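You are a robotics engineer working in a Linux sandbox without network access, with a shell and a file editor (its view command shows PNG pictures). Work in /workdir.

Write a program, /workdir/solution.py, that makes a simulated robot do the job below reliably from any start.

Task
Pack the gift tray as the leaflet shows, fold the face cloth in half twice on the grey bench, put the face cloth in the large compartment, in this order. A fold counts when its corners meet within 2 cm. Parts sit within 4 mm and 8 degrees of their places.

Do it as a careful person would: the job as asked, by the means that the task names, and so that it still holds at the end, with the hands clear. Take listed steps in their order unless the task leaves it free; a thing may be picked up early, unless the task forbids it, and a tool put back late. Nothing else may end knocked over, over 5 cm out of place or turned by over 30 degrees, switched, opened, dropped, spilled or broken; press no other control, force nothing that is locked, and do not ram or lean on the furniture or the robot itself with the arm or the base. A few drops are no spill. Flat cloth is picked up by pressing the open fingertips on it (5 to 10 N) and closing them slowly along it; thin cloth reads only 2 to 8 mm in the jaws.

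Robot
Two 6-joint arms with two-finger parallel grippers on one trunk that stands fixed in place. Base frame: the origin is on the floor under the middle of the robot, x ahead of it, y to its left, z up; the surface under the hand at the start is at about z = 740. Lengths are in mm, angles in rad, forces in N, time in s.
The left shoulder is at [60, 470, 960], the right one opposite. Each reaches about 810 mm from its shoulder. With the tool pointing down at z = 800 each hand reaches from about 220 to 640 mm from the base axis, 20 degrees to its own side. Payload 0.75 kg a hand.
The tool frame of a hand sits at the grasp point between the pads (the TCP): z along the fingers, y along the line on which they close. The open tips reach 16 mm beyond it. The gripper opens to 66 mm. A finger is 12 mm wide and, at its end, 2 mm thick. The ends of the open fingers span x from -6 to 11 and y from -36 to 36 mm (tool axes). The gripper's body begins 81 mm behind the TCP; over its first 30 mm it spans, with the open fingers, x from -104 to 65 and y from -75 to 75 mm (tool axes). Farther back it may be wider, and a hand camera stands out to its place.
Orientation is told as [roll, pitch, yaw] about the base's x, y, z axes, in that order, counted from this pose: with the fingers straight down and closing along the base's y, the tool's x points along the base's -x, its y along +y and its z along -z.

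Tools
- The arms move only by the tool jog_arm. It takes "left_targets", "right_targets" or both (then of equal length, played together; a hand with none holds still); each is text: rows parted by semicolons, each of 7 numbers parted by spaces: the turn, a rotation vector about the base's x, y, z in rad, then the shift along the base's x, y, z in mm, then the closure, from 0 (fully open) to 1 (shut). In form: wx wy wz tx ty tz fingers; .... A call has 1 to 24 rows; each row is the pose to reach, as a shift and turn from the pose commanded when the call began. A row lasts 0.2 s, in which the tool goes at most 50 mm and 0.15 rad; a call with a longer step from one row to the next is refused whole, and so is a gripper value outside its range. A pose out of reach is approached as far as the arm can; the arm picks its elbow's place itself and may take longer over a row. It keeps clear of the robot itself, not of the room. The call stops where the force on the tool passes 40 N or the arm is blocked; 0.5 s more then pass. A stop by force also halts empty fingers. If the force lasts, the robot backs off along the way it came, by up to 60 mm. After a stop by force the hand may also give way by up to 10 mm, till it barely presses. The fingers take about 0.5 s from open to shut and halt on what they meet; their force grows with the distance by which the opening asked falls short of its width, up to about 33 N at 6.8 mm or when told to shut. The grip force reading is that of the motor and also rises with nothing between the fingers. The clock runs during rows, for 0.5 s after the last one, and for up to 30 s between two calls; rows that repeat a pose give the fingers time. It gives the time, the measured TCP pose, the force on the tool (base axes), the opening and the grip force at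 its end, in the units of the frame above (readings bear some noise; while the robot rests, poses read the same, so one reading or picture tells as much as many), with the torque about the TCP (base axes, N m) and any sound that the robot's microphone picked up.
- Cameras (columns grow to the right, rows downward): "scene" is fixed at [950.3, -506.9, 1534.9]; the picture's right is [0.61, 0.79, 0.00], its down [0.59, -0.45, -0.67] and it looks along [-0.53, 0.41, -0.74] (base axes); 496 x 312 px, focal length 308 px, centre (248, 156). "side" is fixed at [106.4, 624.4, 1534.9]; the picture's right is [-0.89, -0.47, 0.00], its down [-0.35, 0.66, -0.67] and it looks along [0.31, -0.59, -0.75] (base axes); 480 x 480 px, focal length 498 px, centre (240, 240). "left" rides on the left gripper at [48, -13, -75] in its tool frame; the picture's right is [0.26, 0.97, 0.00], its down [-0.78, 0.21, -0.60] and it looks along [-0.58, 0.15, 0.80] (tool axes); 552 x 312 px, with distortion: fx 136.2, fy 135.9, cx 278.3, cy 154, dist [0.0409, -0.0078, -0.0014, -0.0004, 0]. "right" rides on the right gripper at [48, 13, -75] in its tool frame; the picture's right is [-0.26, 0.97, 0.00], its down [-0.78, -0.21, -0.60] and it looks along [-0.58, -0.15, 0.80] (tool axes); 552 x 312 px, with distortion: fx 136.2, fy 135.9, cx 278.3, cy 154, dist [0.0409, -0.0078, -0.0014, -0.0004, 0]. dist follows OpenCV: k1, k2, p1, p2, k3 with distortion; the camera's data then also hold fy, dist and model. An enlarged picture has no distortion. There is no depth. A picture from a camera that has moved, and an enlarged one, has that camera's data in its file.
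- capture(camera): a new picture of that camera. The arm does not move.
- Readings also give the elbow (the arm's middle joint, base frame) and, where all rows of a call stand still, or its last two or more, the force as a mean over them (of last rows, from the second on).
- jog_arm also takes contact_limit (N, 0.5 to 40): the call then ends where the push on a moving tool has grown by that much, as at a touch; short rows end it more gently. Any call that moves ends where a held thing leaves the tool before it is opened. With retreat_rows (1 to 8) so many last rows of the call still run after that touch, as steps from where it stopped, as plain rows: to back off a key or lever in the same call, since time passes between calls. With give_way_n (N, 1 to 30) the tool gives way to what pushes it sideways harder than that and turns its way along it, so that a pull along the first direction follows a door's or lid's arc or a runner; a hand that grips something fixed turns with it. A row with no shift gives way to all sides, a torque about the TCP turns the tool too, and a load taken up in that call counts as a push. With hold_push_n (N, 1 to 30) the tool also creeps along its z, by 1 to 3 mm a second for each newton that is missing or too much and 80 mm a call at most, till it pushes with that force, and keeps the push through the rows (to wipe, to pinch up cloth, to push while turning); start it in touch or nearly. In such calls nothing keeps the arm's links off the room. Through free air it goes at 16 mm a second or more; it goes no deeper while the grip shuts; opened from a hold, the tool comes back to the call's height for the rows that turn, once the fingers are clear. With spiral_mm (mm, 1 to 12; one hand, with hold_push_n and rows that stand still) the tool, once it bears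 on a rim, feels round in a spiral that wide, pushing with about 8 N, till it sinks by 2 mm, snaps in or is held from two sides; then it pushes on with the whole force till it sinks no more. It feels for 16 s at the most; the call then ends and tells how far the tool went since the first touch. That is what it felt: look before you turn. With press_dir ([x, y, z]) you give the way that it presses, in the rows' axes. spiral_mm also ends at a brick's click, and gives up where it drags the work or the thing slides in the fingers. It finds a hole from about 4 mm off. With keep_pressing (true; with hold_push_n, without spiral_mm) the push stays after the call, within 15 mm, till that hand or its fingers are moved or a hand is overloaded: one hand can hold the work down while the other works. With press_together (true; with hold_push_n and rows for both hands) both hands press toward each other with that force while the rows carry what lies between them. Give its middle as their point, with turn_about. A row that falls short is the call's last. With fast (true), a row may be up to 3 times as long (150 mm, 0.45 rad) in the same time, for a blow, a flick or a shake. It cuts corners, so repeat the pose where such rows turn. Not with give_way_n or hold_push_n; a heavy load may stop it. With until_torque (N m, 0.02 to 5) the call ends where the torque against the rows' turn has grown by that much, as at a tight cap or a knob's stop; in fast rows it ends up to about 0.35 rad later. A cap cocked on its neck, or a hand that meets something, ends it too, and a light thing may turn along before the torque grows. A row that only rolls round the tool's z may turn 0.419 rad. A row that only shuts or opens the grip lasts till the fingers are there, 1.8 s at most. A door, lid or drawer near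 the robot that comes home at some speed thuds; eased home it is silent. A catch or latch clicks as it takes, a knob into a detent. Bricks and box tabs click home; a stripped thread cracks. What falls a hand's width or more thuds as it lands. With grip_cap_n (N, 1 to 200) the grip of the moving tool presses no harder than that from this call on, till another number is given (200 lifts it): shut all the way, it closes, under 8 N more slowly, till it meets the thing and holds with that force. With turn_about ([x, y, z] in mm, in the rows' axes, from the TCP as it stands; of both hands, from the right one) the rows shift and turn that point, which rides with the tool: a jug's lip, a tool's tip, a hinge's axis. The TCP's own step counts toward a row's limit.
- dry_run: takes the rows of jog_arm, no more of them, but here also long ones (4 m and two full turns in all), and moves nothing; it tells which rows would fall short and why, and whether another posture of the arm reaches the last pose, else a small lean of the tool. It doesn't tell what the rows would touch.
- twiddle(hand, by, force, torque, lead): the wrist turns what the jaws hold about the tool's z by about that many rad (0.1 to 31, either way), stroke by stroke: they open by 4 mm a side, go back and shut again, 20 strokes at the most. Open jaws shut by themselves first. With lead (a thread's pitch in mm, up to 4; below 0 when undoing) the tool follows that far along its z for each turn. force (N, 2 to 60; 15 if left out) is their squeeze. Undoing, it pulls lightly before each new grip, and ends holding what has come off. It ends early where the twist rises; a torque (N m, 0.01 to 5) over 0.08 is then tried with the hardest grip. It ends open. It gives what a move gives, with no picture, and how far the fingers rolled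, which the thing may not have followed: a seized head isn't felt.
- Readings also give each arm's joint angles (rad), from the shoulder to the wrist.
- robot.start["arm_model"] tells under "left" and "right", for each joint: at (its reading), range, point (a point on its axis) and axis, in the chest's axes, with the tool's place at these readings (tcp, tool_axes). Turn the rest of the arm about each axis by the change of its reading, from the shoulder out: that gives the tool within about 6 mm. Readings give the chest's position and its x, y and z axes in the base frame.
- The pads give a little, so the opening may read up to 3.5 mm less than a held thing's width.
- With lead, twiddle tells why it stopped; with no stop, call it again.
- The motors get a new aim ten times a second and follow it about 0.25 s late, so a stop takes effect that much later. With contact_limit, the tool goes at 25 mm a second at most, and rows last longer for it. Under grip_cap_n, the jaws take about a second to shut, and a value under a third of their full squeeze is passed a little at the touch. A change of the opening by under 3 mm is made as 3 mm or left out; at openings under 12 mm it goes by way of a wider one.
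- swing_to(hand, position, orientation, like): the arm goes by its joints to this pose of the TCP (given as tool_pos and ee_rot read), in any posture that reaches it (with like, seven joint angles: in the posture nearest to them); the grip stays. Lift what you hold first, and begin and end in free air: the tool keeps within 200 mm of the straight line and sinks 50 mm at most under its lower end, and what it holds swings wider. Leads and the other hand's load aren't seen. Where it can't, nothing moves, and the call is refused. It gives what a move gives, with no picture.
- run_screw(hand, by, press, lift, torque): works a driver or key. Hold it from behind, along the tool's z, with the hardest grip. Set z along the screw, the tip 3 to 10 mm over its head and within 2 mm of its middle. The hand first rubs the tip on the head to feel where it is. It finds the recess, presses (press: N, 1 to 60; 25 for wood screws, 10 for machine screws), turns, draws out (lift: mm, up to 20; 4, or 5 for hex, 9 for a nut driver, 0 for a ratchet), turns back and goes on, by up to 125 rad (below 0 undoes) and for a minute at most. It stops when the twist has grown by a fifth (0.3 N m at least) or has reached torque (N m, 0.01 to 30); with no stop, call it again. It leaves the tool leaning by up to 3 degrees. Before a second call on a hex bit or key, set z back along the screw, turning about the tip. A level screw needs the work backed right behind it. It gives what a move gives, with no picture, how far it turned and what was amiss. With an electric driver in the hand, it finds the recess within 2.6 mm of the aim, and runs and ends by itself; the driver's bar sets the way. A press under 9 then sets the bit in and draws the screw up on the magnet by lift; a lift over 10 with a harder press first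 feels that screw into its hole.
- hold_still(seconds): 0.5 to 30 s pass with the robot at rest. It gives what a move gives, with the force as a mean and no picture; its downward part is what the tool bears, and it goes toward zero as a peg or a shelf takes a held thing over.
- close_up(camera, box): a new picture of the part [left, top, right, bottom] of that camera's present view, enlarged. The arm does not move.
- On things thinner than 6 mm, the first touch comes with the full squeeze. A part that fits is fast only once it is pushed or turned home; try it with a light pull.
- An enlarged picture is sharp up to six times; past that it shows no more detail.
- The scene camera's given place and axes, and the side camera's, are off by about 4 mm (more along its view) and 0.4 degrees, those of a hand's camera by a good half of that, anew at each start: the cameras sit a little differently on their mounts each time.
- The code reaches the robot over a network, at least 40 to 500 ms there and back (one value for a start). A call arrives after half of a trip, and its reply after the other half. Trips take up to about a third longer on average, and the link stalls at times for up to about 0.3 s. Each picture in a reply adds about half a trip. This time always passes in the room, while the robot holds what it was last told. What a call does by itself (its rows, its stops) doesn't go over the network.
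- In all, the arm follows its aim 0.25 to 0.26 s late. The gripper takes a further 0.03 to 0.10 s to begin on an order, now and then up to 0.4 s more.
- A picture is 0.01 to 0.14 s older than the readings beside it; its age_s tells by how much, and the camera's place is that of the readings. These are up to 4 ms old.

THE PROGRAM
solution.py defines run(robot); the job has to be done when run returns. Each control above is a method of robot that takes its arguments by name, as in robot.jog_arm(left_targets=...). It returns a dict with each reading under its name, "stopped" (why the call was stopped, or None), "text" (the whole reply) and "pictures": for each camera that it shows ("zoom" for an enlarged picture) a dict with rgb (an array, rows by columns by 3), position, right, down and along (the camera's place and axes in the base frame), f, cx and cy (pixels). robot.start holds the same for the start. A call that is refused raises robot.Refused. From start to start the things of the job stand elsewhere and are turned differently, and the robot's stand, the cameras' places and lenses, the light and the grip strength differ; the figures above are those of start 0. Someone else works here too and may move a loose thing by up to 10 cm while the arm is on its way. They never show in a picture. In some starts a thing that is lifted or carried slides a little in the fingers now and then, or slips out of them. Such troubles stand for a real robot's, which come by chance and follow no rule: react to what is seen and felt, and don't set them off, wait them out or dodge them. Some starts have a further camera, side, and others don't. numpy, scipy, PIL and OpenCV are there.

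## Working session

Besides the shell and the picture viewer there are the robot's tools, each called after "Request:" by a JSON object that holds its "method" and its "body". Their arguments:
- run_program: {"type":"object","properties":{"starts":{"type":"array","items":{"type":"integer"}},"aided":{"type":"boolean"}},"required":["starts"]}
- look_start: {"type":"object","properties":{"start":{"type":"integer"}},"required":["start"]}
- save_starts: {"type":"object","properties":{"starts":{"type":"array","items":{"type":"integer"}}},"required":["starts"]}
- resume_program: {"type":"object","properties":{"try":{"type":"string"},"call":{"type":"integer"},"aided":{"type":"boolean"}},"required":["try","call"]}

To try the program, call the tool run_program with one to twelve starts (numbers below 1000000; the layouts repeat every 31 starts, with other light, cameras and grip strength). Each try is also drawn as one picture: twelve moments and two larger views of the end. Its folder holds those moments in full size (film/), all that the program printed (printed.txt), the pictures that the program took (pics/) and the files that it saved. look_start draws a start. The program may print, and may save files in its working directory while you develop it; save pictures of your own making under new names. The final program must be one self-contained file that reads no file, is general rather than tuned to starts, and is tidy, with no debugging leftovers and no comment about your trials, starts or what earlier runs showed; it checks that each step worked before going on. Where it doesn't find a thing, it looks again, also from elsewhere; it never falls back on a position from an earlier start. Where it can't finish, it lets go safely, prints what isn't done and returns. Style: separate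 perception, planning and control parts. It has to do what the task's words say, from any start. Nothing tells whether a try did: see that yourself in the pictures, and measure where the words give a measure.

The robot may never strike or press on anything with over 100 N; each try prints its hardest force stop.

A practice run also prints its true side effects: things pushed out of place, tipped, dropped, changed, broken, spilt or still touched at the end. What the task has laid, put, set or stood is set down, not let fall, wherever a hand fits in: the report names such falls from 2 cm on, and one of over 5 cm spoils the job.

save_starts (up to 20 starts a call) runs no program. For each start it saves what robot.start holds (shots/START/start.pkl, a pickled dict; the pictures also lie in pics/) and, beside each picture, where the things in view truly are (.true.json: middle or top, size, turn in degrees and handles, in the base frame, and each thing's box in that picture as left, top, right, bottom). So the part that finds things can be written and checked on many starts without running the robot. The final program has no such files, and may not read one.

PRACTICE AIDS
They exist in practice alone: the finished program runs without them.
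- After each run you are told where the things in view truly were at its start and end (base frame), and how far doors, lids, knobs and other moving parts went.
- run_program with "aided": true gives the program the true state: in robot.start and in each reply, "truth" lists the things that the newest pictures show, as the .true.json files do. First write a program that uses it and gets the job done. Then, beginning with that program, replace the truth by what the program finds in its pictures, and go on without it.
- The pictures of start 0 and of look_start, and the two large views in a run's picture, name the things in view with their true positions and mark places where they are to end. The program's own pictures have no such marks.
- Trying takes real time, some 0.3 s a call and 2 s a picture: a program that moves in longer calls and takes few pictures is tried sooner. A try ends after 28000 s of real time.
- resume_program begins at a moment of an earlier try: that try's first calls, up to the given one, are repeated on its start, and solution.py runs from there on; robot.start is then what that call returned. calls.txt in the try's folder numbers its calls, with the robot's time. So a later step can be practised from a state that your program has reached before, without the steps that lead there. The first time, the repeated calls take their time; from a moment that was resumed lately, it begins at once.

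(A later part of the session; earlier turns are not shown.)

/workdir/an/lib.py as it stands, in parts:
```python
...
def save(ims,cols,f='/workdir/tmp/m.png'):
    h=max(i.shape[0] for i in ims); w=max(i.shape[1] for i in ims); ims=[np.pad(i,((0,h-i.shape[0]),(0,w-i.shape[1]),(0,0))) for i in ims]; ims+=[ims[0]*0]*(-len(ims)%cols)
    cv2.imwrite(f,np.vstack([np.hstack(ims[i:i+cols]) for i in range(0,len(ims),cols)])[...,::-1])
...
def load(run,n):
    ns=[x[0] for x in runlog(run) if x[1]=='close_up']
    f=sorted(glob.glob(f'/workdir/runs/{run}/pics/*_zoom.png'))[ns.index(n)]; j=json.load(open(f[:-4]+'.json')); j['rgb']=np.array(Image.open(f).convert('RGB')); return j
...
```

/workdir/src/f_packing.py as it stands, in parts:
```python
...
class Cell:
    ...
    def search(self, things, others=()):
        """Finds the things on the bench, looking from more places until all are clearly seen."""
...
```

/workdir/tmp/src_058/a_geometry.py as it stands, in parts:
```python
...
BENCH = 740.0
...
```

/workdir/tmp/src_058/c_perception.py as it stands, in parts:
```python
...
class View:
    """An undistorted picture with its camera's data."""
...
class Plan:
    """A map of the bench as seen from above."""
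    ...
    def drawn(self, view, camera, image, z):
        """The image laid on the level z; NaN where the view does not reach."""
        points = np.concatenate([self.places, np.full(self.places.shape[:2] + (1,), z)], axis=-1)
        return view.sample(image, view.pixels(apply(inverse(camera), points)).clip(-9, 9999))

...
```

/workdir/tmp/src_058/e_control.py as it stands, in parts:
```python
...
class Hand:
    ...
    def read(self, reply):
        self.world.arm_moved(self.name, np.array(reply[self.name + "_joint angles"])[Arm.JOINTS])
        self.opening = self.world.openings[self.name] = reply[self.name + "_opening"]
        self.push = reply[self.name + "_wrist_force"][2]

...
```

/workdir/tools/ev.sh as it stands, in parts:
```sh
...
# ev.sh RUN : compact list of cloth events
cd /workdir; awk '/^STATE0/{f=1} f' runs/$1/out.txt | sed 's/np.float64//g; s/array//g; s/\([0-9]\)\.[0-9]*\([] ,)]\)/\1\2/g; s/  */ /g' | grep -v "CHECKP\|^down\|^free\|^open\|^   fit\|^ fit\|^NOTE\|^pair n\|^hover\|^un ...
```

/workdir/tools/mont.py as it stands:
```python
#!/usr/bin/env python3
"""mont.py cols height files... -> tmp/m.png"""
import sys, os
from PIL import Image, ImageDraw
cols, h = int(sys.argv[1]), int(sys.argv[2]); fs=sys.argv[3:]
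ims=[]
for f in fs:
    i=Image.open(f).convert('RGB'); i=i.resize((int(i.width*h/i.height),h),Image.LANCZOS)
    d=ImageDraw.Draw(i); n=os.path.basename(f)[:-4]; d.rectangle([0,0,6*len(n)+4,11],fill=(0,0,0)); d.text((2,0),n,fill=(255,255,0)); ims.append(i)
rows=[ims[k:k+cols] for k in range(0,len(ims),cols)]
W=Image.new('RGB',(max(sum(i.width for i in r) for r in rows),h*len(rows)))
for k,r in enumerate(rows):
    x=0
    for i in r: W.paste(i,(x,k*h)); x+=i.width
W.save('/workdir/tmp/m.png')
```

Request:
{"method": "run_program", "body": {"starts": [121,152,183,214,245,276,307,338,369,400,431,462], "aided": true}}

```text
start 121: the program ran to its end; ended at 763 s after 435 calls; force stops 0; side effects: face cloth is still touched; picture: runs/059_start121/film.png
truly, at the start (base frame, mm): soap dish middle [350.0, 416.0, 749.0], turned -36.0 degrees; slatted rack middle [595.0, 253.0, 751.0], turned 94.0 degrees; guest soap middle [621.0, 146.0, 751.0], turned 174.0 degrees; tea light middle [572.0, 433.0, 752.0], turned 105.0 degrees; tea light middle [495.0, 341.0, 752.0], turned -143.0 degrees; face cloth middle [459.0, -34.0, 762.0], its own corners [[485.0, 39.0, 745.0], [405.0, -25.0, 743.0], [437.0, -174.0, 743.0], [555.0, 20.0, 744.0]], 33% lying open; grey bench top [682.0, -52.0, 740.0], turned -90.0 degrees; large compartment top [527.0, -352.0, 744.0], turned -90.0 degrees
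truly, at the end (base frame, mm): soap dish middle [350.0, 416.0, 749.0], turned -36.0 degrees; slatted rack middle [595.0, 253.0, 751.0], turned 94.0 degrees; guest soap middle [621.0, 146.0, 751.0], turned 174.0 degrees; tea light middle [572.0, 433.0, 752.0], turned 105.0 degrees; tea light middle [495.0, 341.0, 752.0], turned -143.0 degrees; face cloth middle [467.0, 151.0, 753.0], its own corners [[571.0, 209.0, 743.0], [332.0, 163.0, 759.0], [354.0, 154.0, 743.0], [499.0, 139.0, 743.0]], 36% lying open; grey bench top [682.0, -52.0, 740.0], turned -90.0 degrees; large compartment top [527.0, -352.0, 744.0], turned -90.0 degrees; gift tray middle [477.0, -352.0, 754.0], turned -90.0 degrees

start 152: the program ran to its end; ended at 765 s after 425 calls; force stops 0; side effects: none; picture: runs/059_start152/film.png
truly, at the start (base frame, mm): soap dish middle [350.0, 416.0, 749.0], turned -36.0 degrees; slatted rack middle [595.0, 252.0, 751.0], turned 94.0 degrees; guest soap middle [621.0, 146.0, 751.0], turned 174.0 degrees; tea light middle [572.0, 433.0, 752.0], turned 105.0 degrees; tea light middle [495.0, 340.0, 752.0], turned -143.0 degrees; face cloth middle [459.0, -34.0, 762.0], its own corners [[485.0, 39.0, 745.0], [405.0, -25.0, 743.0], [437.0, -174.0, 743.0], [555.0, 20.0, 744.0]], 33% lying open; grey bench top [682.0, -52.0, 740.0], turned -90.0 degrees; large compartment top [527.0, -352.0, 744.0], turned -90.0 degrees; gift tray middle [477.0, -352.0, 754.0], turned -90.0 degrees
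truly, at the end (base frame, mm): soap dish middle [350.0, 416.0, 749.0], turned -36.0 degrees; slatted rack middle [595.0, 252.0, 751.0], turned 94.0 degrees; guest soap middle [620.0, 147.0, 751.0], turned 175.0 degrees; tea light middle [572.0, 433.0, 752.0], turned 105.0 degrees; tea light middle [495.0, 340.0, 752.0], turned -143.0 degrees; face cloth middle [492.0, 2.0, 750.0], its own corners [[678.0, -11.0, 757.0], [424.0, 84.0, 743.0], [428.0, -7.0, 743.0], [518.0, 37.0, 743.0]], 45% lying open; grey bench top [682.0, -52.0, 740.0], turned -90.0 degrees; large compartment top [527.0, -352.0, 744.0], turned -90.0 degrees; gift tray middle [477.0, -352.0, 754.0], turned -90.0 degrees

start 183: the program ran to its end; ended at 846 s after 392 calls; force stops 0; side effects: face cloth is still touched; picture: runs/059_start183/film.png
truly, at the start (base frame, mm): soap dish middle [350.0, 416.0, 749.0], turned -36.0 degrees; slatted rack middle [595.0, 252.0, 751.0], turned 94.0 degrees; guest soap middle [621.0, 146.0, 751.0], turned 174.0 degrees; tea light middle [572.0, 433.0, 752.0], turned 105.0 degrees; tea light middle [495.0, 340.0, 752.0], turned -143.0 degrees; face cloth middle [459.0, -34.0, 762.0], its own corners [[485.0, 39.0, 745.0], [405.0, -25.0, 743.0], [437.0, -174.0, 743.0], [555.0, 20.0, 744.0]], 33% lying open; grey bench top [682.0, -52.0, 740.0], turned -90.0 degrees; large compartment top [527.0, -352.0, 744.0], turned -90.0 degrees; gift tray middle [477.0, -352.0, 754.0], turned -90.0 degrees
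truly, at the end (base frame, mm): soap dish middle [350.0, 416.0, 749.0], turned -36.0 degrees; slatted rack middle [595.0, 252.0, 751.0], turned 94.0 degrees; guest soap middle [621.0, 146.0, 751.0], turned 174.0 degrees; tea light middle [572.0, 433.0, 752.0], turned 105.0 degrees; tea light middle [495.0, 340.0, 752.0], turned -143.0 degrees; face cloth middle [499.0, -4.0, 757.0], its own corners [[405.0, -21.0, 746.0], [458.0, 28.0, 742.0], [445.0, -73.0, 745.0], [400.0, 49.0, 743.0]], 29% lying open; grey bench top [682.0, -52.0, 740.0], turned -90.0 degrees; large compartment top [527.0, -352.0, 744.0], turned -90.0 degrees; gift tray middle [477.0, -352.0, 754.0], turned -90.0 degrees; gift leaflet middle [818.0, -137.0, 873.0], turned -72.0 degrees

start 214: the program ran to its end; ended at 758 s after 395 calls; force stops 0; side effects: face cloth is still touched; picture: runs/059_start214/film.png
truly, at the start (base frame, mm): soap dish middle [350.0, 416.0, 749.0], turned -36.0 degrees; slatted rack middle [595.0, 252.0, 751.0], turned 94.0 degrees; guest soap middle [621.0, 146.0, 751.0], turned 174.0 degrees; tea light middle [572.0, 433.0, 752.0], turned 105.0 degrees; tea light middle [495.0, 340.0, 752.0], turned -143.0 degrees; face cloth middle [459.0, -34.0, 762.0], its own corners [[485.0, 39.0, 745.0], [405.0, -25.0, 743.0], [437.0, -174.0, 743.0], [555.0, 20.0, 744.0]], 33% lying open; grey bench top [682.0, -52.0, 740.0], turned -90.0 degrees; large compartment top [527.0, -352.0, 744.0], turned -90.0 degrees; gift tray middle [477.0, -352.0, 754.0], turned -90.0 degrees
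truly, at the end (base frame, mm): soap dish middle [350.0, 416.0, 749.0], turned -36.0 degrees; slatted rack middle [595.0, 252.0, 751.0], turned 94.0 degrees; guest soap middle [621.0, 146.0, 751.0], turned 174.0 degrees; tea light middle [572.0, 433.0, 752.0], turned 105.0 degrees; tea light middle [495.0, 340.0, 752.0], turned -143.0 degrees; face cloth middle [463.0, 76.0, 759.0], its own corners [[387.0, 27.0, 743.0], [472.0, 66.0, 764.0], [399.0, 15.0, 743.0], [348.0, 90.0, 749.0]], 26% lying open; grey bench top [682.0, -52.0, 740.0], turned -90.0 degrees; large compartment top [527.0, -352.0, 744.0], turned -90.0 degrees; gift leaflet middle [818.0, -137.0, 873.0], turned -72.0 degrees; gift tray middle [477.0, -352.0, 754.0], turned -90.0 degrees

start 245: the program ran to its end; ended at 806 s after 431 calls; force stops 0; side effects: face cloth is still touched; picture: runs/059_start245/film.png
truly, at the start (base frame, mm): soap dish middle [350.0, 416.0, 749.0], turned -36.0 degrees; slatted rack middle [595.0, 252.0, 751.0], turned 94.0 degrees; guest soap middle [621.0, 146.0, 751.0], turned 174.0 degrees; tea light middle [572.0, 433.0, 752.0], turned 105.0 degrees; tea light middle [495.0, 340.0, 752.0], turned -143.0 degrees; face cloth middle [459.0, -34.0, 762.0], its own corners [[485.0, 39.0, 745.0], [405.0, -25.0, 743.0], [437.0, -174.0, 743.0], [555.0, 20.0, 744.0]], 33% lying open; grey bench top [682.0, -52.0, 740.0], turned -90.0 degrees; large compartment top [527.0, -352.0, 744.0], turned -90.0 degrees
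truly, at the end (base frame, mm): soap dish middle [350.0, 416.0, 749.0], turned -36.0 degrees; slatted rack middle [595.0, 252.0, 751.0], turned 94.0 degrees; guest soap middle [621.0, 146.0, 751.0], turned 174.0 degrees; tea light middle [572.0, 433.0, 752.0], turned 105.0 degrees; tea light middle [495.0, 340.0, 752.0], turned -143.0 degrees; face cloth middle [345.0, 33.0, 954.0], its own corners [[335.0, -8.0, 772.0], [402.0, 54.0, 892.0], [393.0, 40.0, 1108.0], [388.0, 82.0, 897.0]], 15% lying open; grey bench top [682.0, -52.0, 740.0], turned -90.0 degrees; large compartment top [527.0, -352.0, 744.0], turned -90.0 degrees

start 276: the program ran to its end; ended at 804 s after 426 calls; force stops 0; side effects: face cloth is still touched; picture: runs/059_start276/film.png
truly, at the start (base frame, mm): soap dish middle [350.0, 416.0, 749.0], turned -36.0 degrees; slatted rack middle [595.0, 252.0, 751.0], turned 94.0 degrees; guest soap middle [621.0, 146.0, 751.0], turned 174.0 degrees; tea light middle [572.0, 433.0, 752.0], turned 105.0 degrees; tea light middle [495.0, 340.0, 752.0], turned -143.0 degrees; face cloth middle [459.0, -34.0, 762.0], its own corners [[485.0, 39.0, 745.0], [405.0, -25.0, 743.0], [437.0, -174.0, 743.0], [555.0, 20.0, 744.0]], 33% lying open; grey bench top [682.0, -52.0, 740.0], turned -90.0 degrees; large compartment top [527.0, -352.0, 744.0], turned -90.0 degrees; gift tray middle [477.0, -352.0, 754.0], turned -90.0 degrees
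truly, at the end (base frame, mm): soap dish middle [350.0, 416.0, 749.0], turned -36.0 degrees; slatted rack middle [595.0, 252.0, 751.0], turned 94.0 degrees; guest soap middle [617.0, 173.0, 751.0], turned -170.0 degrees; tea light middle [572.0, 433.0, 752.0], turned 105.0 degrees; tea light middle [495.0, 340.0, 752.0], turned -143.0 degrees; face cloth middle [533.0, -21.0, 755.0], its own corners [[671.0, 65.0, 743.0], [590.0, -17.0, 743.0], [397.0, -10.0, 743.0], [540.0, -63.0, 760.0]], 38% lying open; grey bench top [682.0, -52.0, 740.0], turned -90.0 degrees; large compartment top [527.0, -352.0, 744.0], turned -90.0 degrees; gift leaflet middle [818.0, -137.0, 873.0], turned -72.0 degrees; gift tray middle [477.0, -352.0, 754.0], turned -90.0 degrees

start 307: the program ran to its end; ended at 759 s after 363 calls; force stops 1, the hardest at 40 N; side effects: face cloth is still touched; picture: runs/059_start307/film.png
truly, at the start (base frame, mm): soap dish middle [350.0, 416.0, 749.0], turned -36.0 degrees; slatted rack middle [595.0, 252.0, 751.0], turned 94.0 degrees; guest soap middle [621.0, 146.0, 751.0], turned 174.0 degrees; tea light middle [572.0, 433.0, 752.0], turned 105.0 degrees; tea light middle [495.0, 340.0, 752.0], turned -143.0 degrees; face cloth middle [459.0, -34.0, 762.0], its own corners [[485.0, 39.0, 745.0], [405.0, -25.0, 743.0], [437.0, -174.0, 743.0], [555.0, 20.0, 744.0]], 33% lying open; grey bench top [682.0, -52.0, 740.0], turned -90.0 degrees; large compartment top [527.0, -352.0, 744.0], turned -90.0 degrees; gift tray middle [477.0, -352.0, 754.0], turned -90.0 degrees
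truly, at the end (base frame, mm): soap dish middle [350.0, 416.0, 749.0], turned -36.0 degrees; slatted rack middle [595.0, 252.0, 751.0], turned 94.0 degrees; guest soap middle [622.0, 151.0, 751.0], turned 179.0 degrees; tea light middle [572.0, 433.0, 752.0], turned 105.0 degrees; tea light middle [495.0, 340.0, 752.0], turned -143.0 degrees; face cloth middle [392.0, 27.0, 955.0], its own corners [[440.0, 16.0, 828.0], [368.0, 80.0, 1020.0], [352.0, 35.0, 1078.0], [441.0, 63.0, 844.0]], 13% lying open; grey bench top [682.0, -52.0, 740.0], turned -90.0 degrees; large compartment top [527.0, -352.0, 744.0], turned -90.0 degrees

start 338: the program ran to its end; ended at 745 s after 384 calls; force stops 0; side effects: face cloth is still touched; picture: runs/059_start338/film.png
truly, at the start (base frame, mm): soap dish middle [350.0, 416.0, 749.0], turned -36.0 degrees; slatted rack middle [595.0, 252.0, 751.0], turned 94.0 degrees; guest soap middle [621.0, 146.0, 751.0], turned 174.0 degrees; tea light middle [572.0, 433.0, 752.0], turned 105.0 degrees; tea light middle [495.0, 340.0, 752.0], turned -143.0 degrees; face cloth middle [459.0, -34.0, 762.0], its own corners [[485.0, 39.0, 745.0], [405.0, -25.0, 743.0], [437.0, -174.0, 743.0], [555.0, 20.0, 744.0]], 33% lying open; grey bench top [682.0, -52.0, 740.0], turned -90.0 degrees; large compartment top [527.0, -352.0, 744.0], turned -90.0 degrees; gift tray middle [477.0, -352.0, 754.0], turned -90.0 degrees
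truly, at the end (base frame, mm): soap dish middle [350.0, 416.0, 749.0], turned -36.0 degrees; slatted rack middle [595.0, 252.0, 751.0], turned 94.0 degrees; guest soap middle [621.0, 146.0, 751.0], turned 174.0 degrees; tea light middle [572.0, 433.0, 752.0], turned 105.0 degrees; tea light middle [512.0, 361.0, 752.0], turned -163.0 degrees; face cloth middle [427.0, 319.0, 755.0], its own corners [[467.0, 186.0, 745.0], [448.0, 311.0, 742.0], [317.0, 253.0, 743.0], [448.0, 316.0, 746.0]], 29% lying open; grey bench top [682.0, -52.0, 740.0], turned -90.0 degrees; large compartment top [527.0, -352.0, 744.0], turned -90.0 degrees; gift tray middle [477.0, -352.0, 754.0], turned -90.0 degrees

start 369: the program ran to its end; ended at 707 s after 380 calls; force stops 0; side effects: face cloth is still touched; picture: runs/059_start369/film.png
truly, at the start (base frame, mm): soap dish middle [350.0, 416.0, 749.0], turned -36.0 degrees; slatted rack middle [595.0, 252.0, 751.0], turned 94.0 degrees; guest soap middle [621.0, 146.0, 751.0], turned 174.0 degrees; tea light middle [572.0, 433.0, 752.0], turned 105.0 degrees; tea light middle [495.0, 340.0, 752.0], turned -143.0 degrees; face cloth middle [459.0, -34.0, 762.0], its own corners [[485.0, 39.0, 745.0], [405.0, -25.0, 743.0], [437.0, -174.0, 743.0], [555.0, 20.0, 744.0]], 33% lying open; grey bench top [682.0, -52.0, 740.0], turned -90.0 degrees; large compartment top [527.0, -352.0, 744.0], turned -90.0 degrees
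truly, at the end (base frame, mm): soap dish middle [350.0, 416.0, 749.0], turned -36.0 degrees; slatted rack middle [595.0, 252.0, 751.0], turned 94.0 degrees; guest soap middle [614.0, 174.0, 751.0], turned -164.0 degrees; tea light middle [572.0, 433.0, 752.0], turned 105.0 degrees; tea light middle [495.0, 340.0, 752.0], turned -143.0 degrees; face cloth middle [500.0, 146.0, 754.0], its own corners [[364.0, 152.0, 746.0], [553.0, 158.0, 746.0], [586.0, 103.0, 761.0], [426.0, 224.0, 752.0]], 39% lying open; grey bench top [682.0, -52.0, 740.0], turned -90.0 degrees; large compartment top [527.0, -352.0, 744.0], turned -90.0 degrees; gift tray middle [477.0, -352.0, 754.0], turned -90.0 degrees; gift leaflet middle [818.0, -137.0, 873.0], turned -72.0 degrees

start 400: the program ran to its end; ended at 773 s after 418 calls; force stops 0; side effects: face cloth is still touched; picture: runs/059_start400/film.png
truly, at the start (base frame, mm): soap dish middle [350.0, 416.0, 749.0], turned -36.0 degrees; slatted rack middle [595.0, 253.0, 751.0], turned 94.0 degrees; guest soap middle [621.0, 146.0, 751.0], turned 174.0 degrees; tea light middle [572.0, 433.0, 752.0], turned 105.0 degrees; tea light middle [495.0, 341.0, 752.0], turned -143.0 degrees; face cloth middle [459.0, -34.0, 762.0], its own corners [[485.0, 39.0, 745.0], [405.0, -25.0, 743.0], [437.0, -174.0, 743.0], [555.0, 20.0, 744.0]], 33% lying open; grey bench top [682.0, -52.0, 740.0], turned -90.0 degrees; large compartment top [527.0, -352.0, 744.0], turned -90.0 degrees; gift tray middle [477.0, -352.0, 754.0], turned -90.0 degrees
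truly, at the end (base frame, mm): soap dish middle [350.0, 416.0, 749.0], turned -36.0 degrees; slatted rack middle [595.0, 253.0, 751.0], turned 94.0 degrees; guest soap middle [621.0, 146.0, 751.0], turned 174.0 degrees; tea light middle [572.0, 433.0, 752.0], turned 105.0 degrees; tea light middle [496.0, 341.0, 752.0], turned -143.0 degrees; face cloth middle [484.0, -103.0, 749.0], its own corners [[515.0, -162.0, 743.0], [642.0, -171.0, 743.0], [377.0, -165.0, 758.0], [323.0, -50.0, 743.0]], 54% lying open; grey bench top [682.0, -52.0, 740.0], turned -90.0 degrees; large compartment top [527.0, -352.0, 744.0], turned -90.0 degrees; gift tray middle [477.0, -352.0, 754.0], turned -90.0 degrees; gift leaflet middle [818.0, -137.0, 873.0], turned -72.0 degrees

start 431: the program ran to its end; ended at 767 s after 416 calls; force stops 0; side effects: face cloth is still touched; picture: runs/059_start431/film.png
truly, at the start (base frame, mm): soap dish middle [350.0, 416.0, 749.0], turned -36.0 degrees; slatted rack middle [595.0, 252.0, 751.0], turned 94.0 degrees; guest soap middle [621.0, 146.0, 751.0], turned 174.0 degrees; tea light middle [572.0, 433.0, 752.0], turned 105.0 degrees; tea light middle [495.0, 340.0, 752.0], turned -143.0 degrees; face cloth middle [459.0, -34.0, 762.0], its own corners [[485.0, 39.0, 745.0], [405.0, -25.0, 743.0], [437.0, -174.0, 743.0], [555.0, 20.0, 744.0]], 33% lying open; grey bench top [682.0, -52.0, 740.0], turned -90.0 degrees; large compartment top [527.0, -352.0, 744.0], turned -90.0 degrees; gift tray middle [477.0, -352.0, 754.0], turned -90.0 degrees
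truly, at the end (base frame, mm): soap dish middle [350.0, 416.0, 749.0], turned -36.0 degrees; slatted rack middle [595.0, 252.0, 751.0], turned 94.0 degrees; guest soap middle [621.0, 148.0, 751.0], turned 176.0 degrees; tea light middle [572.0, 433.0, 752.0], turned 105.0 degrees; tea light middle [511.0, 359.0, 752.0], turned -151.0 degrees; face cloth middle [443.0, -118.0, 753.0], its own corners [[332.0, -57.0, 753.0], [527.0, -147.0, 752.0], [407.0, -125.0, 748.0], [318.0, -88.0, 743.0]], 34% lying open; grey bench top [682.0, -52.0, 740.0], turned -90.0 degrees; large compartment top [527.0, -352.0, 744.0], turned -90.0 degrees; gift tray middle [477.0, -352.0, 754.0], turned -90.0 degrees; gift leaflet middle [818.0, -137.0, 873.0], turned -72.0 degrees

start 462: the program ran to its end; ended at 706 s after 375 calls; force stops 0; side effects: none; picture: runs/059_start462/film.png
truly, at the start (base frame, mm): soap dish middle [350.0, 416.0, 749.0], turned -36.0 degrees; slatted rack middle [595.0, 252.0, 751.0], turned 94.0 degrees; guest soap middle [621.0, 146.0, 751.0], turned 174.0 degrees; tea light middle [572.0, 433.0, 752.0], turned 105.0 degrees; tea light middle [495.0, 340.0, 752.0], turned -143.0 degrees; face cloth middle [459.0, -34.0, 762.0], its own corners [[485.0, 39.0, 745.0], [405.0, -25.0, 743.0], [437.0, -174.0, 743.0], [555.0, 20.0, 744.0]], 33% lying open; grey bench top [682.0, -52.0, 740.0], turned -90.0 degrees; large compartment top [527.0, -352.0, 744.0], turned -90.0 degrees; gift tray middle [477.0, -352.0, 754.0], turned -90.0 degrees
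truly, at the end (base frame, mm): soap dish middle [350.0, 416.0, 749.0], turned -36.0 degrees; slatted rack middle [595.0, 252.0, 751.0], turned 94.0 degrees; guest soap middle [620.0, 163.0, 751.0], turned 175.0 degrees; tea light middle [572.0, 433.0, 752.0], turned 105.0 degrees; tea light middle [495.0, 340.0, 752.0], turned -143.0 degrees; face cloth middle [418.0, -44.0, 747.0], its own corners [[318.0, 91.0, 743.0], [309.0, -176.0, 744.0], [486.0, -176.0, 743.0], [523.0, 94.0, 749.0]], 72% lying open; grey bench top [682.0, -52.0, 740.0], turned -90.0 degrees; large compartment top [527.0, -352.0, 744.0], turned -90.0 degrees; gift tray middle [477.0, -352.0, 754.0], turned -90.0 degrees
```

```bash
cd /workdir; cat > tools/seq.sh <<'EOF'
#!/bin/sh
cd /workdir; for r in runs/$1_*; do f=$r/out.txt; echo ${r#runs/} $(grep "^trailed\|^FAILED\|^HEM\|^STATE[12]\|^pair  \|^ALL\|^TROUB\|^dragged\|^TRIAL\|^COARSE\|^FOLDED\|^[A-Za-z]*Error: [^d]" $f | awk '{print $1 ($1=="FOLDED"?$2:"")}' | sed 's/STATE1//; s/STATE//; s/trailed/T/; s/FAILED/f/; s/pair/./; s/dragged/d/; s/HEM/H/; s/COARSE/C/; s/TRIAL\(.\)/[\1] /; s/FOLDED//' | tr -d '\n') $(grep "^END" $f | grep -o "SPREAD [0-9]*"); done
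EOF
chmod +x tools/seq.sh; tools/seq.sh 059; grep -l Traceback runs/059*/out.txt | wc -l; grep -h "Error" runs/059*/out.txt | sort | uniq -c
```

```text
059_start121 .d.HffT.C.ff.T.d.f.d.T.d.f.d..d.ff.d.
059_start152 .d.d.C.H[0] fT.d.f.C.T.d.HffT.T.d.d.f.T
059_start183 .d.C.d.ff.T.H[2] TrueT.d.f.f.T.d.f.d.
059_start214 .d.d.C.H[2] TrueT.d.ff.ff..ff.ff.T.d.d
059_start245 .d.H[0] fT.d.f.f.T.d.C.d.C.T.d.CffT.d.f.
059_start276 .d.H[0] fT.d.d.d.d.T.d.f...d.f.C.T.H[1] fT.d
059_start307 .d.H[0] fT.d.C.d.f.T.d.f.d.T.d.f.ff.
059_start338 .d.H[2] TrueT.d.H[0] fT.C.HffT.d.CffT..T.
059_start369 .d.HffT.d.C.HffT.C.T.d.T.HffT.d.
059_start400 .d.H[0] fT.d.f.d..d.d.d.d.T.d.d.f.T.d.d.d.
059_start431 .d.HffT.d.C.d.T.d.f.d.T.d.d.ff.T.d.
059_start462 .d.H[2] TrueT.HffT.d.d.f.T.d.d.HffT.d.C
12
     12     if s.n > LIMIT[0] or time.time() - s.t0 > LIMIT[1]: raise RuntimeError('debug limit')
     12 RuntimeError: debug limit
```

```bash
cd /workdir; for s in 121 369 431 183 152; do echo == $s; sed 's/np.float64//g; s/array//g; s/\([0-9]\)\.[0-9]*\([] ,)]\)/\1\2/g; s/  */ /g' runs/059_start$s/out.txt | grep -v "CHECKP\|^down\|^free\|^open\|^ fit\|^NOTE\|^pair n\|^hover\|^under" | sed 's/| [lr] \[ *\(29[0-9]\|30[0-9]\)[^|]*//g; s/^pair .*\], \(\[[^[]*\(\[[^]]*\][^[]*\)*\]\)\]$/pair \1/' | tr -d '(),' | awk '/^FAILED|^COARSE|^TRIAL/{print; exit} {print}' | cut -c1-150; done
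```

```text
== 121
pair [[ 439 -176] 11 3 [561 19] 173 0]
pinched n25 t34 [[475 47 765] [422 -31 742] [423 -164 743] [572 -5 744]] 0 797 | r [451 -39 753] o20 Fz11
dragged n26 t35 [[425 132 770] [383 51 743] [373 -80 743] [532 60 744]] 0 804 | r [411 40 759] o19 Fz3
pair [[361 -80 ] -1 2 [545 64] 152 1]
 near right [361 -80 ] [[365 -82 ] -1 0 [359 27] -35 4]
 near right [365 -82 ] [[364 -82 ] -2 0]
pinched n45 t61 [[431 139 752] [378 61 743] [368 -74 750] [539 65 744]] 0 796 | r [374 -64 742] o3 Fz12
aside n46 t64 [[432 138 749] [375 64 743] [378 -67 766] [539 62 744]] 0 794 | r [373 -63 755] o2 Fz-4
 near left [545 64] [[536 63] 149 0]
 near left [536 63] [[536 61] 149 0]
pinched n58 t86 [[436 135 746] [375 64 743] [379 -67 770] [537 56 753]] 0 793 | l [523 60 742 ] o3 Fz8 | r [374 -64 759] o2 Fz-3
HEM n58 t86 [[436 135 746] [375 64 743] [379 -67 770] [537 56 753]] 0 793 | l [523 60 742 ] o3 Fz8 | r [374 -64 759] o2 Fz-3
spread n59 t88 [[436 82 756] [373 -6 743] [486 -140 879] [498 44 874]] 0 879 | l [484 41 863] o2 Fz-3 | r [ 481 -140 865] o2 Fz-3
spread n60 t91 [[575 90 804] [537 -173 815] [549 -140 1064] [545 76 1065]] 0 1065 | l [ 535 71 1051 ] o2 Fz-4 | r [ 547 -140 1049] o2 Fz-2
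spread n61 t94 [[491 94 743] [493 -181 744] [345 -155 875] [336 65 876]] 0 876 | l [324 60 864 ] o2 Fz2 | r [ 342 -154 861 ] o2 Fz-2
spread n62 t96 [[490 94 743] [493 -181 744] [398 -160 842] [409 61 843]] 0 843 | l [397 56 829] o2 Fz2 | r [ 395 -158 828] o2 Fz2
 near right [ 467 -186 ] []
 near left [467 86 ] []
FAILED n64 t96 [[490 94 743] [493 -181 744] [399 -159 841] [410 61 843]] 0 843 | l [397 56 829] o2 Fz2 | r [ 395 -158 828] o2 Fz2
== 369
pair [[ 439 -175] 11 3 [561 20] 173 0]
pinched n27 t37 [[474 57 753] [414 -9 745] [442 -165 743] [562 21 745]] 0 798 | r [444 -40 749] o16 Fz12
dragged n28 t39 [[435 135 753] [372 74 746] [415 -88 743] [546 71 744]] 0 803 | r [408 40 751] o16 Fz4
pair [[ 418 -101] 11 4 [557 74] 154 1]
 near right [ 418 -101] [[ 417 -100 ] 9 0]
 near right [ 417 -100 ] [[417 -99] 10 0]
pinched n50 t68 [[438 139 743] [364 76 743] [422 -91 742] [551 73 744]] 0 796 | r [427 -77 742] o3 Fz7
aside n51 t71 [[437 139 743] [364 77 743] [441 -78 755] [552 74 744]] 0 794 | r [428 -74 757] o3 Fz-5
 near left [557 74] [[548 75] 152 0]
 near left [548 75] [[548 74] 152 0]
pinched n65 t96 [[438 138 743] [364 77 743] [442 -78 759] [551 69 755]] 0 794 | l [536 72 741] o4 Fz11 | r [429 -75 762] o3 Fz-2
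HEM n65 t96 [[438 138 743] [364 77 743] [442 -78 759] [551 69 755]] 0 794 | l [536 72 741] o4 Fz11 | r [429 -75 762] o3 Fz-2
spread n66 t98 [[446 96 743] [360 8 746] [496 -140 869] [496 44 875]] 0 879 | l [482 41 862] o3 Fz-3 | r [ 481 -139 866] o3 Fz-4
spread n67 t100 [[569 100 808] [540 -165 813] [559 -140 1055] [547 77 1068]] 0 1068 | l [ 536 71 1053] o3 Fz-2 | r [ 545 -140 1050] o3 Fz-6
spread n68 t104 [[487 92 744] [453 -163 743] [358 -156 865] [336 65 876]] 0 876 | l [325 60 862] o3 Fz1 | r [ 343 -155 860] o3 Fz-2
spread n69 t105 [[487 92 744] [453 -163 743] [408 -160 834] [408 62 844]] 0 844 | l [396 56 829] o3 Fz2 | r [ 394 -157 829] o3 Fz3
 near right [ 466 -186 ] [[ 471 -183] 79 6]
 near left [466 86 ] []
spread n72 t109 [[588 98 800] [543 -164 803] [574 -143 1043] [556 83 1058]] 0 1058 | l [ 545 76 1043] o3 Fz-3 | r [ 560 -143 1038] o3 Fz-4
spread n73 t112 [[493 84 744] [488 -192 743] [358 -157 870] [339 67 872]] 0 880 | l [328 62 858] o3 Fz2 | r [ 344 -155 866] o3 Fz-1
spread n74 t114 [[493 84 744] [488 -192 743] [404 -160 829] [407 66 840]] 0 840 | l [395 61 826] o3 Fz0 | r [ 390 -158 824] o3 Fz2
 near right [ 466 -186 ] []
 near left [466 86 ] []
FAILED n76 t114 [[493 84 744] [488 -192 743] [405 -160 829] [407 66 840]] 0 840 | l [395 61 826] o3 Fz0 | r [ 390 -158 824] o3 Fz2
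== 431
pair [[ 440 -175] 11 4 [561 20] 173 1]
pinched n28 t37 [[470 52 756] [420 -27 743] [447 -162 743] [576 5 745]] 0 799 | r [450 -36 748] o21 Fz11
dragged n29 t39 [[432 132 756] [379 59 744] [426 -80 743] [548 63 744]] 0 806 | r [417 44 753] o20 Fz4
pair [[414 -95] 21 3 [559 74] 152 1]
 near right [414 -95] [[417 -98] 21 0]
 near right [417 -98] [[416 -98] 20 0]
pinched n50 t73 [[434 140 743] [369 68 744] [419 -85 750] [553 73 744]] 0 796 | r [422 -78 743] o5 Fz10
aside n51 t76 [[434 140 743] [369 68 744] [425 -81 765] [553 73 744]] 0 795 | r [421 -78 757] o2 Fz-4
 near left [559 74] [[550 74] 150 0]
 near left [550 74] [[549  73] 150 0]
pinched n63 t98 [[433 142 743] [369 68 744] [427 -82 770] [547 67 754]] 0 795 | l [535 70 742] o3 Fz7 | r [422 -79 762] o2 Fz-4
HEM n63 t98 [[433 142 743] [369 68 744] [427 -82 770] [547 67 754]] 0 795 | l [535 70 742] o3 Fz7 | r [422 -79 762] o2 Fz-4
spread n64 t100 [[429 115 745] [355 15 745] [486 -141 875] [495 42 875]] 0 877 | l [483 39 863] o3 Fz-0 | r [ 482 -141 865] o2 Fz-4
spread n65 t104 [[581 101 818] [539 -161 815] [550 -137 1063] [543 75 1064]] 0 1064 | l [ 534 70 1050] o3 Fz-2 | r [ 549 -138 1051] o2 Fz-6
spread n66 t107 [[481 104 743] [495 -170 743] [342 -153 872] [337 63 875]] 0 875 | l [327 59 863] o3 Fz2 | r [ 339 -153 860 ] o2 Fz-2
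spread n67 t108 [[480 105 743] [495 -170 743] [397 -161 839] [404 64 840]] 0 840 | l [394 59 828] o3 Fz2 | r [ 395 -161 827] o2 Fz1
 near right [ 467 -186 ] []
 near left [467 86 ] [[479  101] -176 0]
spread n70 t112 [[575 106 806] [561 -163 805] [562 -138 1054] [556 80 1056]] 0 1056 | l [ 545 75 1042] o3 Fz-4 | r [ 561 -140 1041] o2 Fz-5
spread n71 t116 [[488 99 743] [498 -177 743] [346 -158 875] [338 66 873]] 0 875 | l [328 61 861] o2 Fz2 | r [ 342 -158 863 ] o2 Fz-2
spread n72 t117 [[487 99 743] [498 -177 743] [399 -160 839] [407 65 840]] 0 840 | l [396 61 826] o2 Fz1 | r [ 397 -159 828] o2 Fz2
 near right [ 467 -186 ] []
 near left [467 86 ] [[487 95] -178 4]
spread n75 t121 [[609 104 809] [586 -166 801] [575 -145 1050] [569 83 1055]] 0 1055 | l [ 559 78 1042] o2 Fz3 | r [ 573 -145 1037] o2 Fz-4
spread n76 t125 [[485 100 743] [499 -175 743] [344 -158 874] [335 71 868]] 0 874 | l [324 66 856] o2 Fz1 | r [ 341 -157 862] o2 Fz-2
spread n77 t126 [[485 100 743] [499 -175 743] [397 -163 838] [410 66 844]] 0 844 | l [399 61 831] o2 Fz1 | r [ 395 -162 827] o2 Fz2
 near right [ 467 -186 ] []
 near left [467 86 ] [[485 96] -178 0]
FAILED n79 t126 [[485 100 743] [499 -175 743] [398 -163 838] [411 66 844]] 0 844 | l [399 61 831] o2 Fz1 | r [ 395 -162 827] o2 Fz2
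== 183
pair [[ 439 -176] 11 3 [561 19] 173 1]
STOP 25 stopped in row 4 right hand: the held thing left the tool; the commanded pose is now the measured one
pinched n26 t46 [[473 47 759] [420 -26 743] [444 -161 743] [574 9 745]] 0 800 | r [449 -37 750] o21 Fz5
dragged n27 t48 [[428 128 758] [378 65 744] [430 -78 743] [544 72 744]] 0 803 | r [410 42 754] o19 Fz4
pair [[429 -89 ] 30 3 [552 71] 154 1]
 near right [429 -89 ] [[432 -91] 29 0]
 near right [432 -91] [[431 -92 ] 29 0]
pinched n47 t84 [[427 132 745] [372 69 744] [434 -79 749] [546 71 744]] 0 796 | r [435 -71 743] o3 Fz11
aside n48 t87 [[429 132 746] [372 69 744] [442 -73 760] [546 72 744]] 0 793 | r [435 -72 754] o3 Fz-3
 near left [552 71] [[544 75] 153 0]
 near left [544 75] [[544 73] 153 0]
pinched n60 t109 [[429 132 745] [372 69 744] [443 -74 764] [535 68 758]] 0 792 | l [530 66 742] o3 Fz6 | r [436 -73 758] o3 Fz-3
COARSE n60 t109 [[429 132 745] [372 69 744] [443 -74 764] [535 68 758]] 0 792 | l [530 66 742] o3 Fz6 | r [436 -73 758] o3 Fz-3
== 152
pair [[ 440 -177] 12 3 [561 20] 173 1]
pinched n24 t34 [[479 48 750] [417 -29 743] [422 -162 743] [572 0 744]] 0 793 | r [452 -39 754] o18 Fz12
dragged n25 t36 [[438 111 751] [371 43 743] [366 -90 743] [531 48 744]] 0 796 | r [406 28 759] o17 Fz4
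pair [[361 -91] 4 2 [543 51] 146 1]
pinched n44 t73 [[434 107 743] [361 49 744] [349 -65 743] [523 62 744]] 0 798 | l [410 30 750] o21 Fz12
dragged n45 t75 [[450 196 743] [378 132 744] [368 20 743] [543 141 744]] 0 800 | l [430 117 753 ] o20 Fz-1
pair [[370 4] -11 1 [560 139] 150 1]
 near right [370 4] [[372 1] -11 0 [372 86] -13 8]
 near right [372 1] [[372 1] -11 0]
pinched n66 t103 [[445 202 743] [367 137 744] [380 10 749] [553 138 745]] 0 796 | r [388 19 743] o3 Fz10
aside n67 t107 [[446 202 743] [366 143 744] [394 22 765] [554 134 744]] 0 793 | r [388 21 758 ] o3 Fz-4
 near left [560 139] [[552 134 ] 147 0]
 near left [552 134 ] [[552 132] 146 0]
pinched n78 t124 [[450 197 743] [366 144 744] [396 21 768] [552 128 758]] 0 793 | l [537 131 742] o3 Fz10 | r [390 21 761] o3 Fz-4
COARSE n78 t124 [[450 197 743] [366 144 744] [396 21 768] [552 128 758]] 0 793 | l [537 131 742] o3 Fz10 | r [390 21 761] o3 Fz-4
```

```bash
cd /workdir; cat > tools/mo.py <<'EOF'
import sys
from PIL import Image,ImageDraw
cols,size=int(sys.argv[1]),int(sys.argv[2]); fs=sys.argv[3:]
M=Image.new('RGB',(size*cols,size*((len(fs)+cols-1)//cols)))
for k,f in enumerate(fs):
    i=Image.open(f).crop((0,0,300,300)).resize((size,size)); ImageDraw.Draw(i).text((3,3),f.split('start')[-1][:-4],fill=(255,0,0)); M.paste(i,(size*(k%cols),size*(k//cols)))
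M.save('/workdir/tmp/m.png')
EOF
python3 tools/mont.py 2 300 runs/059_start121/o063*.jpg runs/059_start121/o064*.jpg runs/059_start431/o068*.jpg runs/059_start431/o069*.jpg
```

```text
(no output)
```

View /workdir/tmp/m.png

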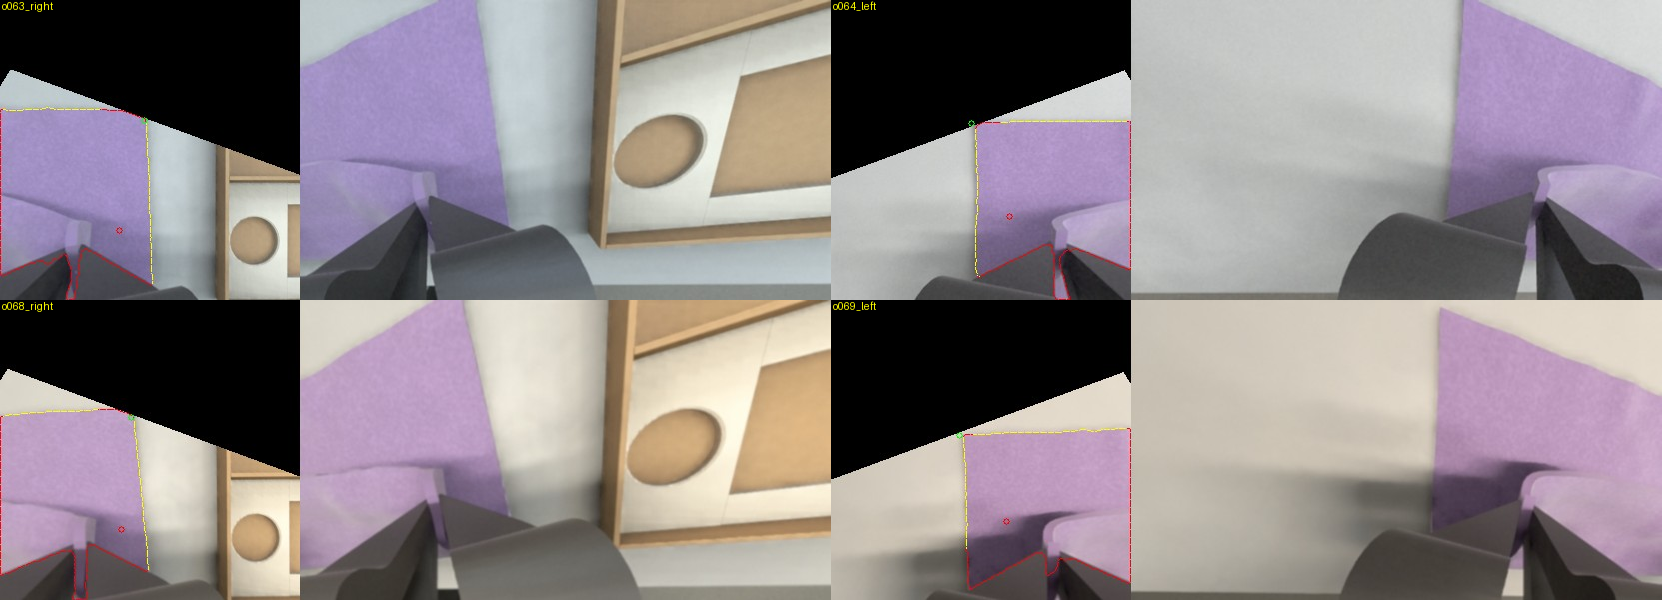

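```bash
cd /workdir; cat > an/after.py <<'EOF'
# after.py TAG RUNGLOB [max]: plan views at the first 'pair' after each TAG event, with true corners and chosen pair
import sys,glob,pickle,re,numpy as np
from PIL import Image,ImageDraw
exec(''.join(open(f).read() for f in sorted(glob.glob('src/[abc]_*.py'))))
array=np.array
tag=sys.argv[1]; ims=[]; S=250; lo,hi=int(sys.argv[3]),int(sys.argv[4])
for run in sorted(glob.glob('runs/'+sys.argv[2])):
    L=open(run+'/out.txt').read().split('\n'); want=None
    for i,l in enumerate(L):
        if l.startswith(tag): want=l
        if want and l.startswith('pair [['):
            n=int(re.search(r'n(\d+)',L[i+1]).group(1)); seen=eval(l[5:])
            f=[f for f in sorted(glob.glob(run+'/v*.pkl'),key=lambda f:int(f.split('/v')[1].split('_')[0])) if int(f.split('/v')[1].split('_')[0])<=n][-2:]
            ims.append((run,n,f,seen,want)); want=None
print(len(ims)); out=[]
for run,n,fs,seen,want in ims[lo:hi]:
    rgb,cam,fo,ce,tr=pickle.load(open(fs[0],'rb')); T=[x for x in tr if x['name']=='face cloth'][0]; C=np.array(T['own_corners'])
    if T['centre'][1]<60: rgb,cam,fo,ce,tr=pickle.load(open(fs[1],'rb'))
    v=View.__new__(View); v.focal,v.centre=fo,ce
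    mid=np.array(T['centre'][:2]); R=200; plan=Plan(mid-R,mid+R,2*R/S)
    im=np.nan_to_num(plan.drawn(v,cam,rgb,BENCH+5))[:S,:S]; im=np.ascontiguousarray((255*(im/255).clip(0,1)**.9).astype(np.uint8))
    px=lambda p:tuple(int(a) for a in (p[:2]-plan.low)/plan.cell)
    for p,c in zip(C,((255,0,0),(0,200,0),(0,0,255),(255,200,0))): cv2.circle(im,px(p),3,c,-1)
    if seen[2]: cv2.line(im,px(seen[2][0][0]),px(seen[2][1][0]),(0,0,0),1)
    i=Image.fromarray(im.transpose(1,0,2)[::-1,::-1].copy()); ImageDraw.Draw(i).text((4,S-12),'%s n%d %s'%(run[-3:],n,''.join(re.findall(r'\| (\w) [^|]*o(\d)\.',want)[0]) if re.findall(r'\| (\w) [^|]*o(\d)\.',want) else ''),fill=(255,0,0)); out.append(i)
M=Image.new('RGB',(S*7,S*((len(out)+6)//7)))
for k,i in enumerate(out): M.paste(i,(S*(k%7),S*(k//7)))
M.save('tmp/m.png')
EOF
python3 an/after.py trailed '059*' 0 35
```

```text
44
```

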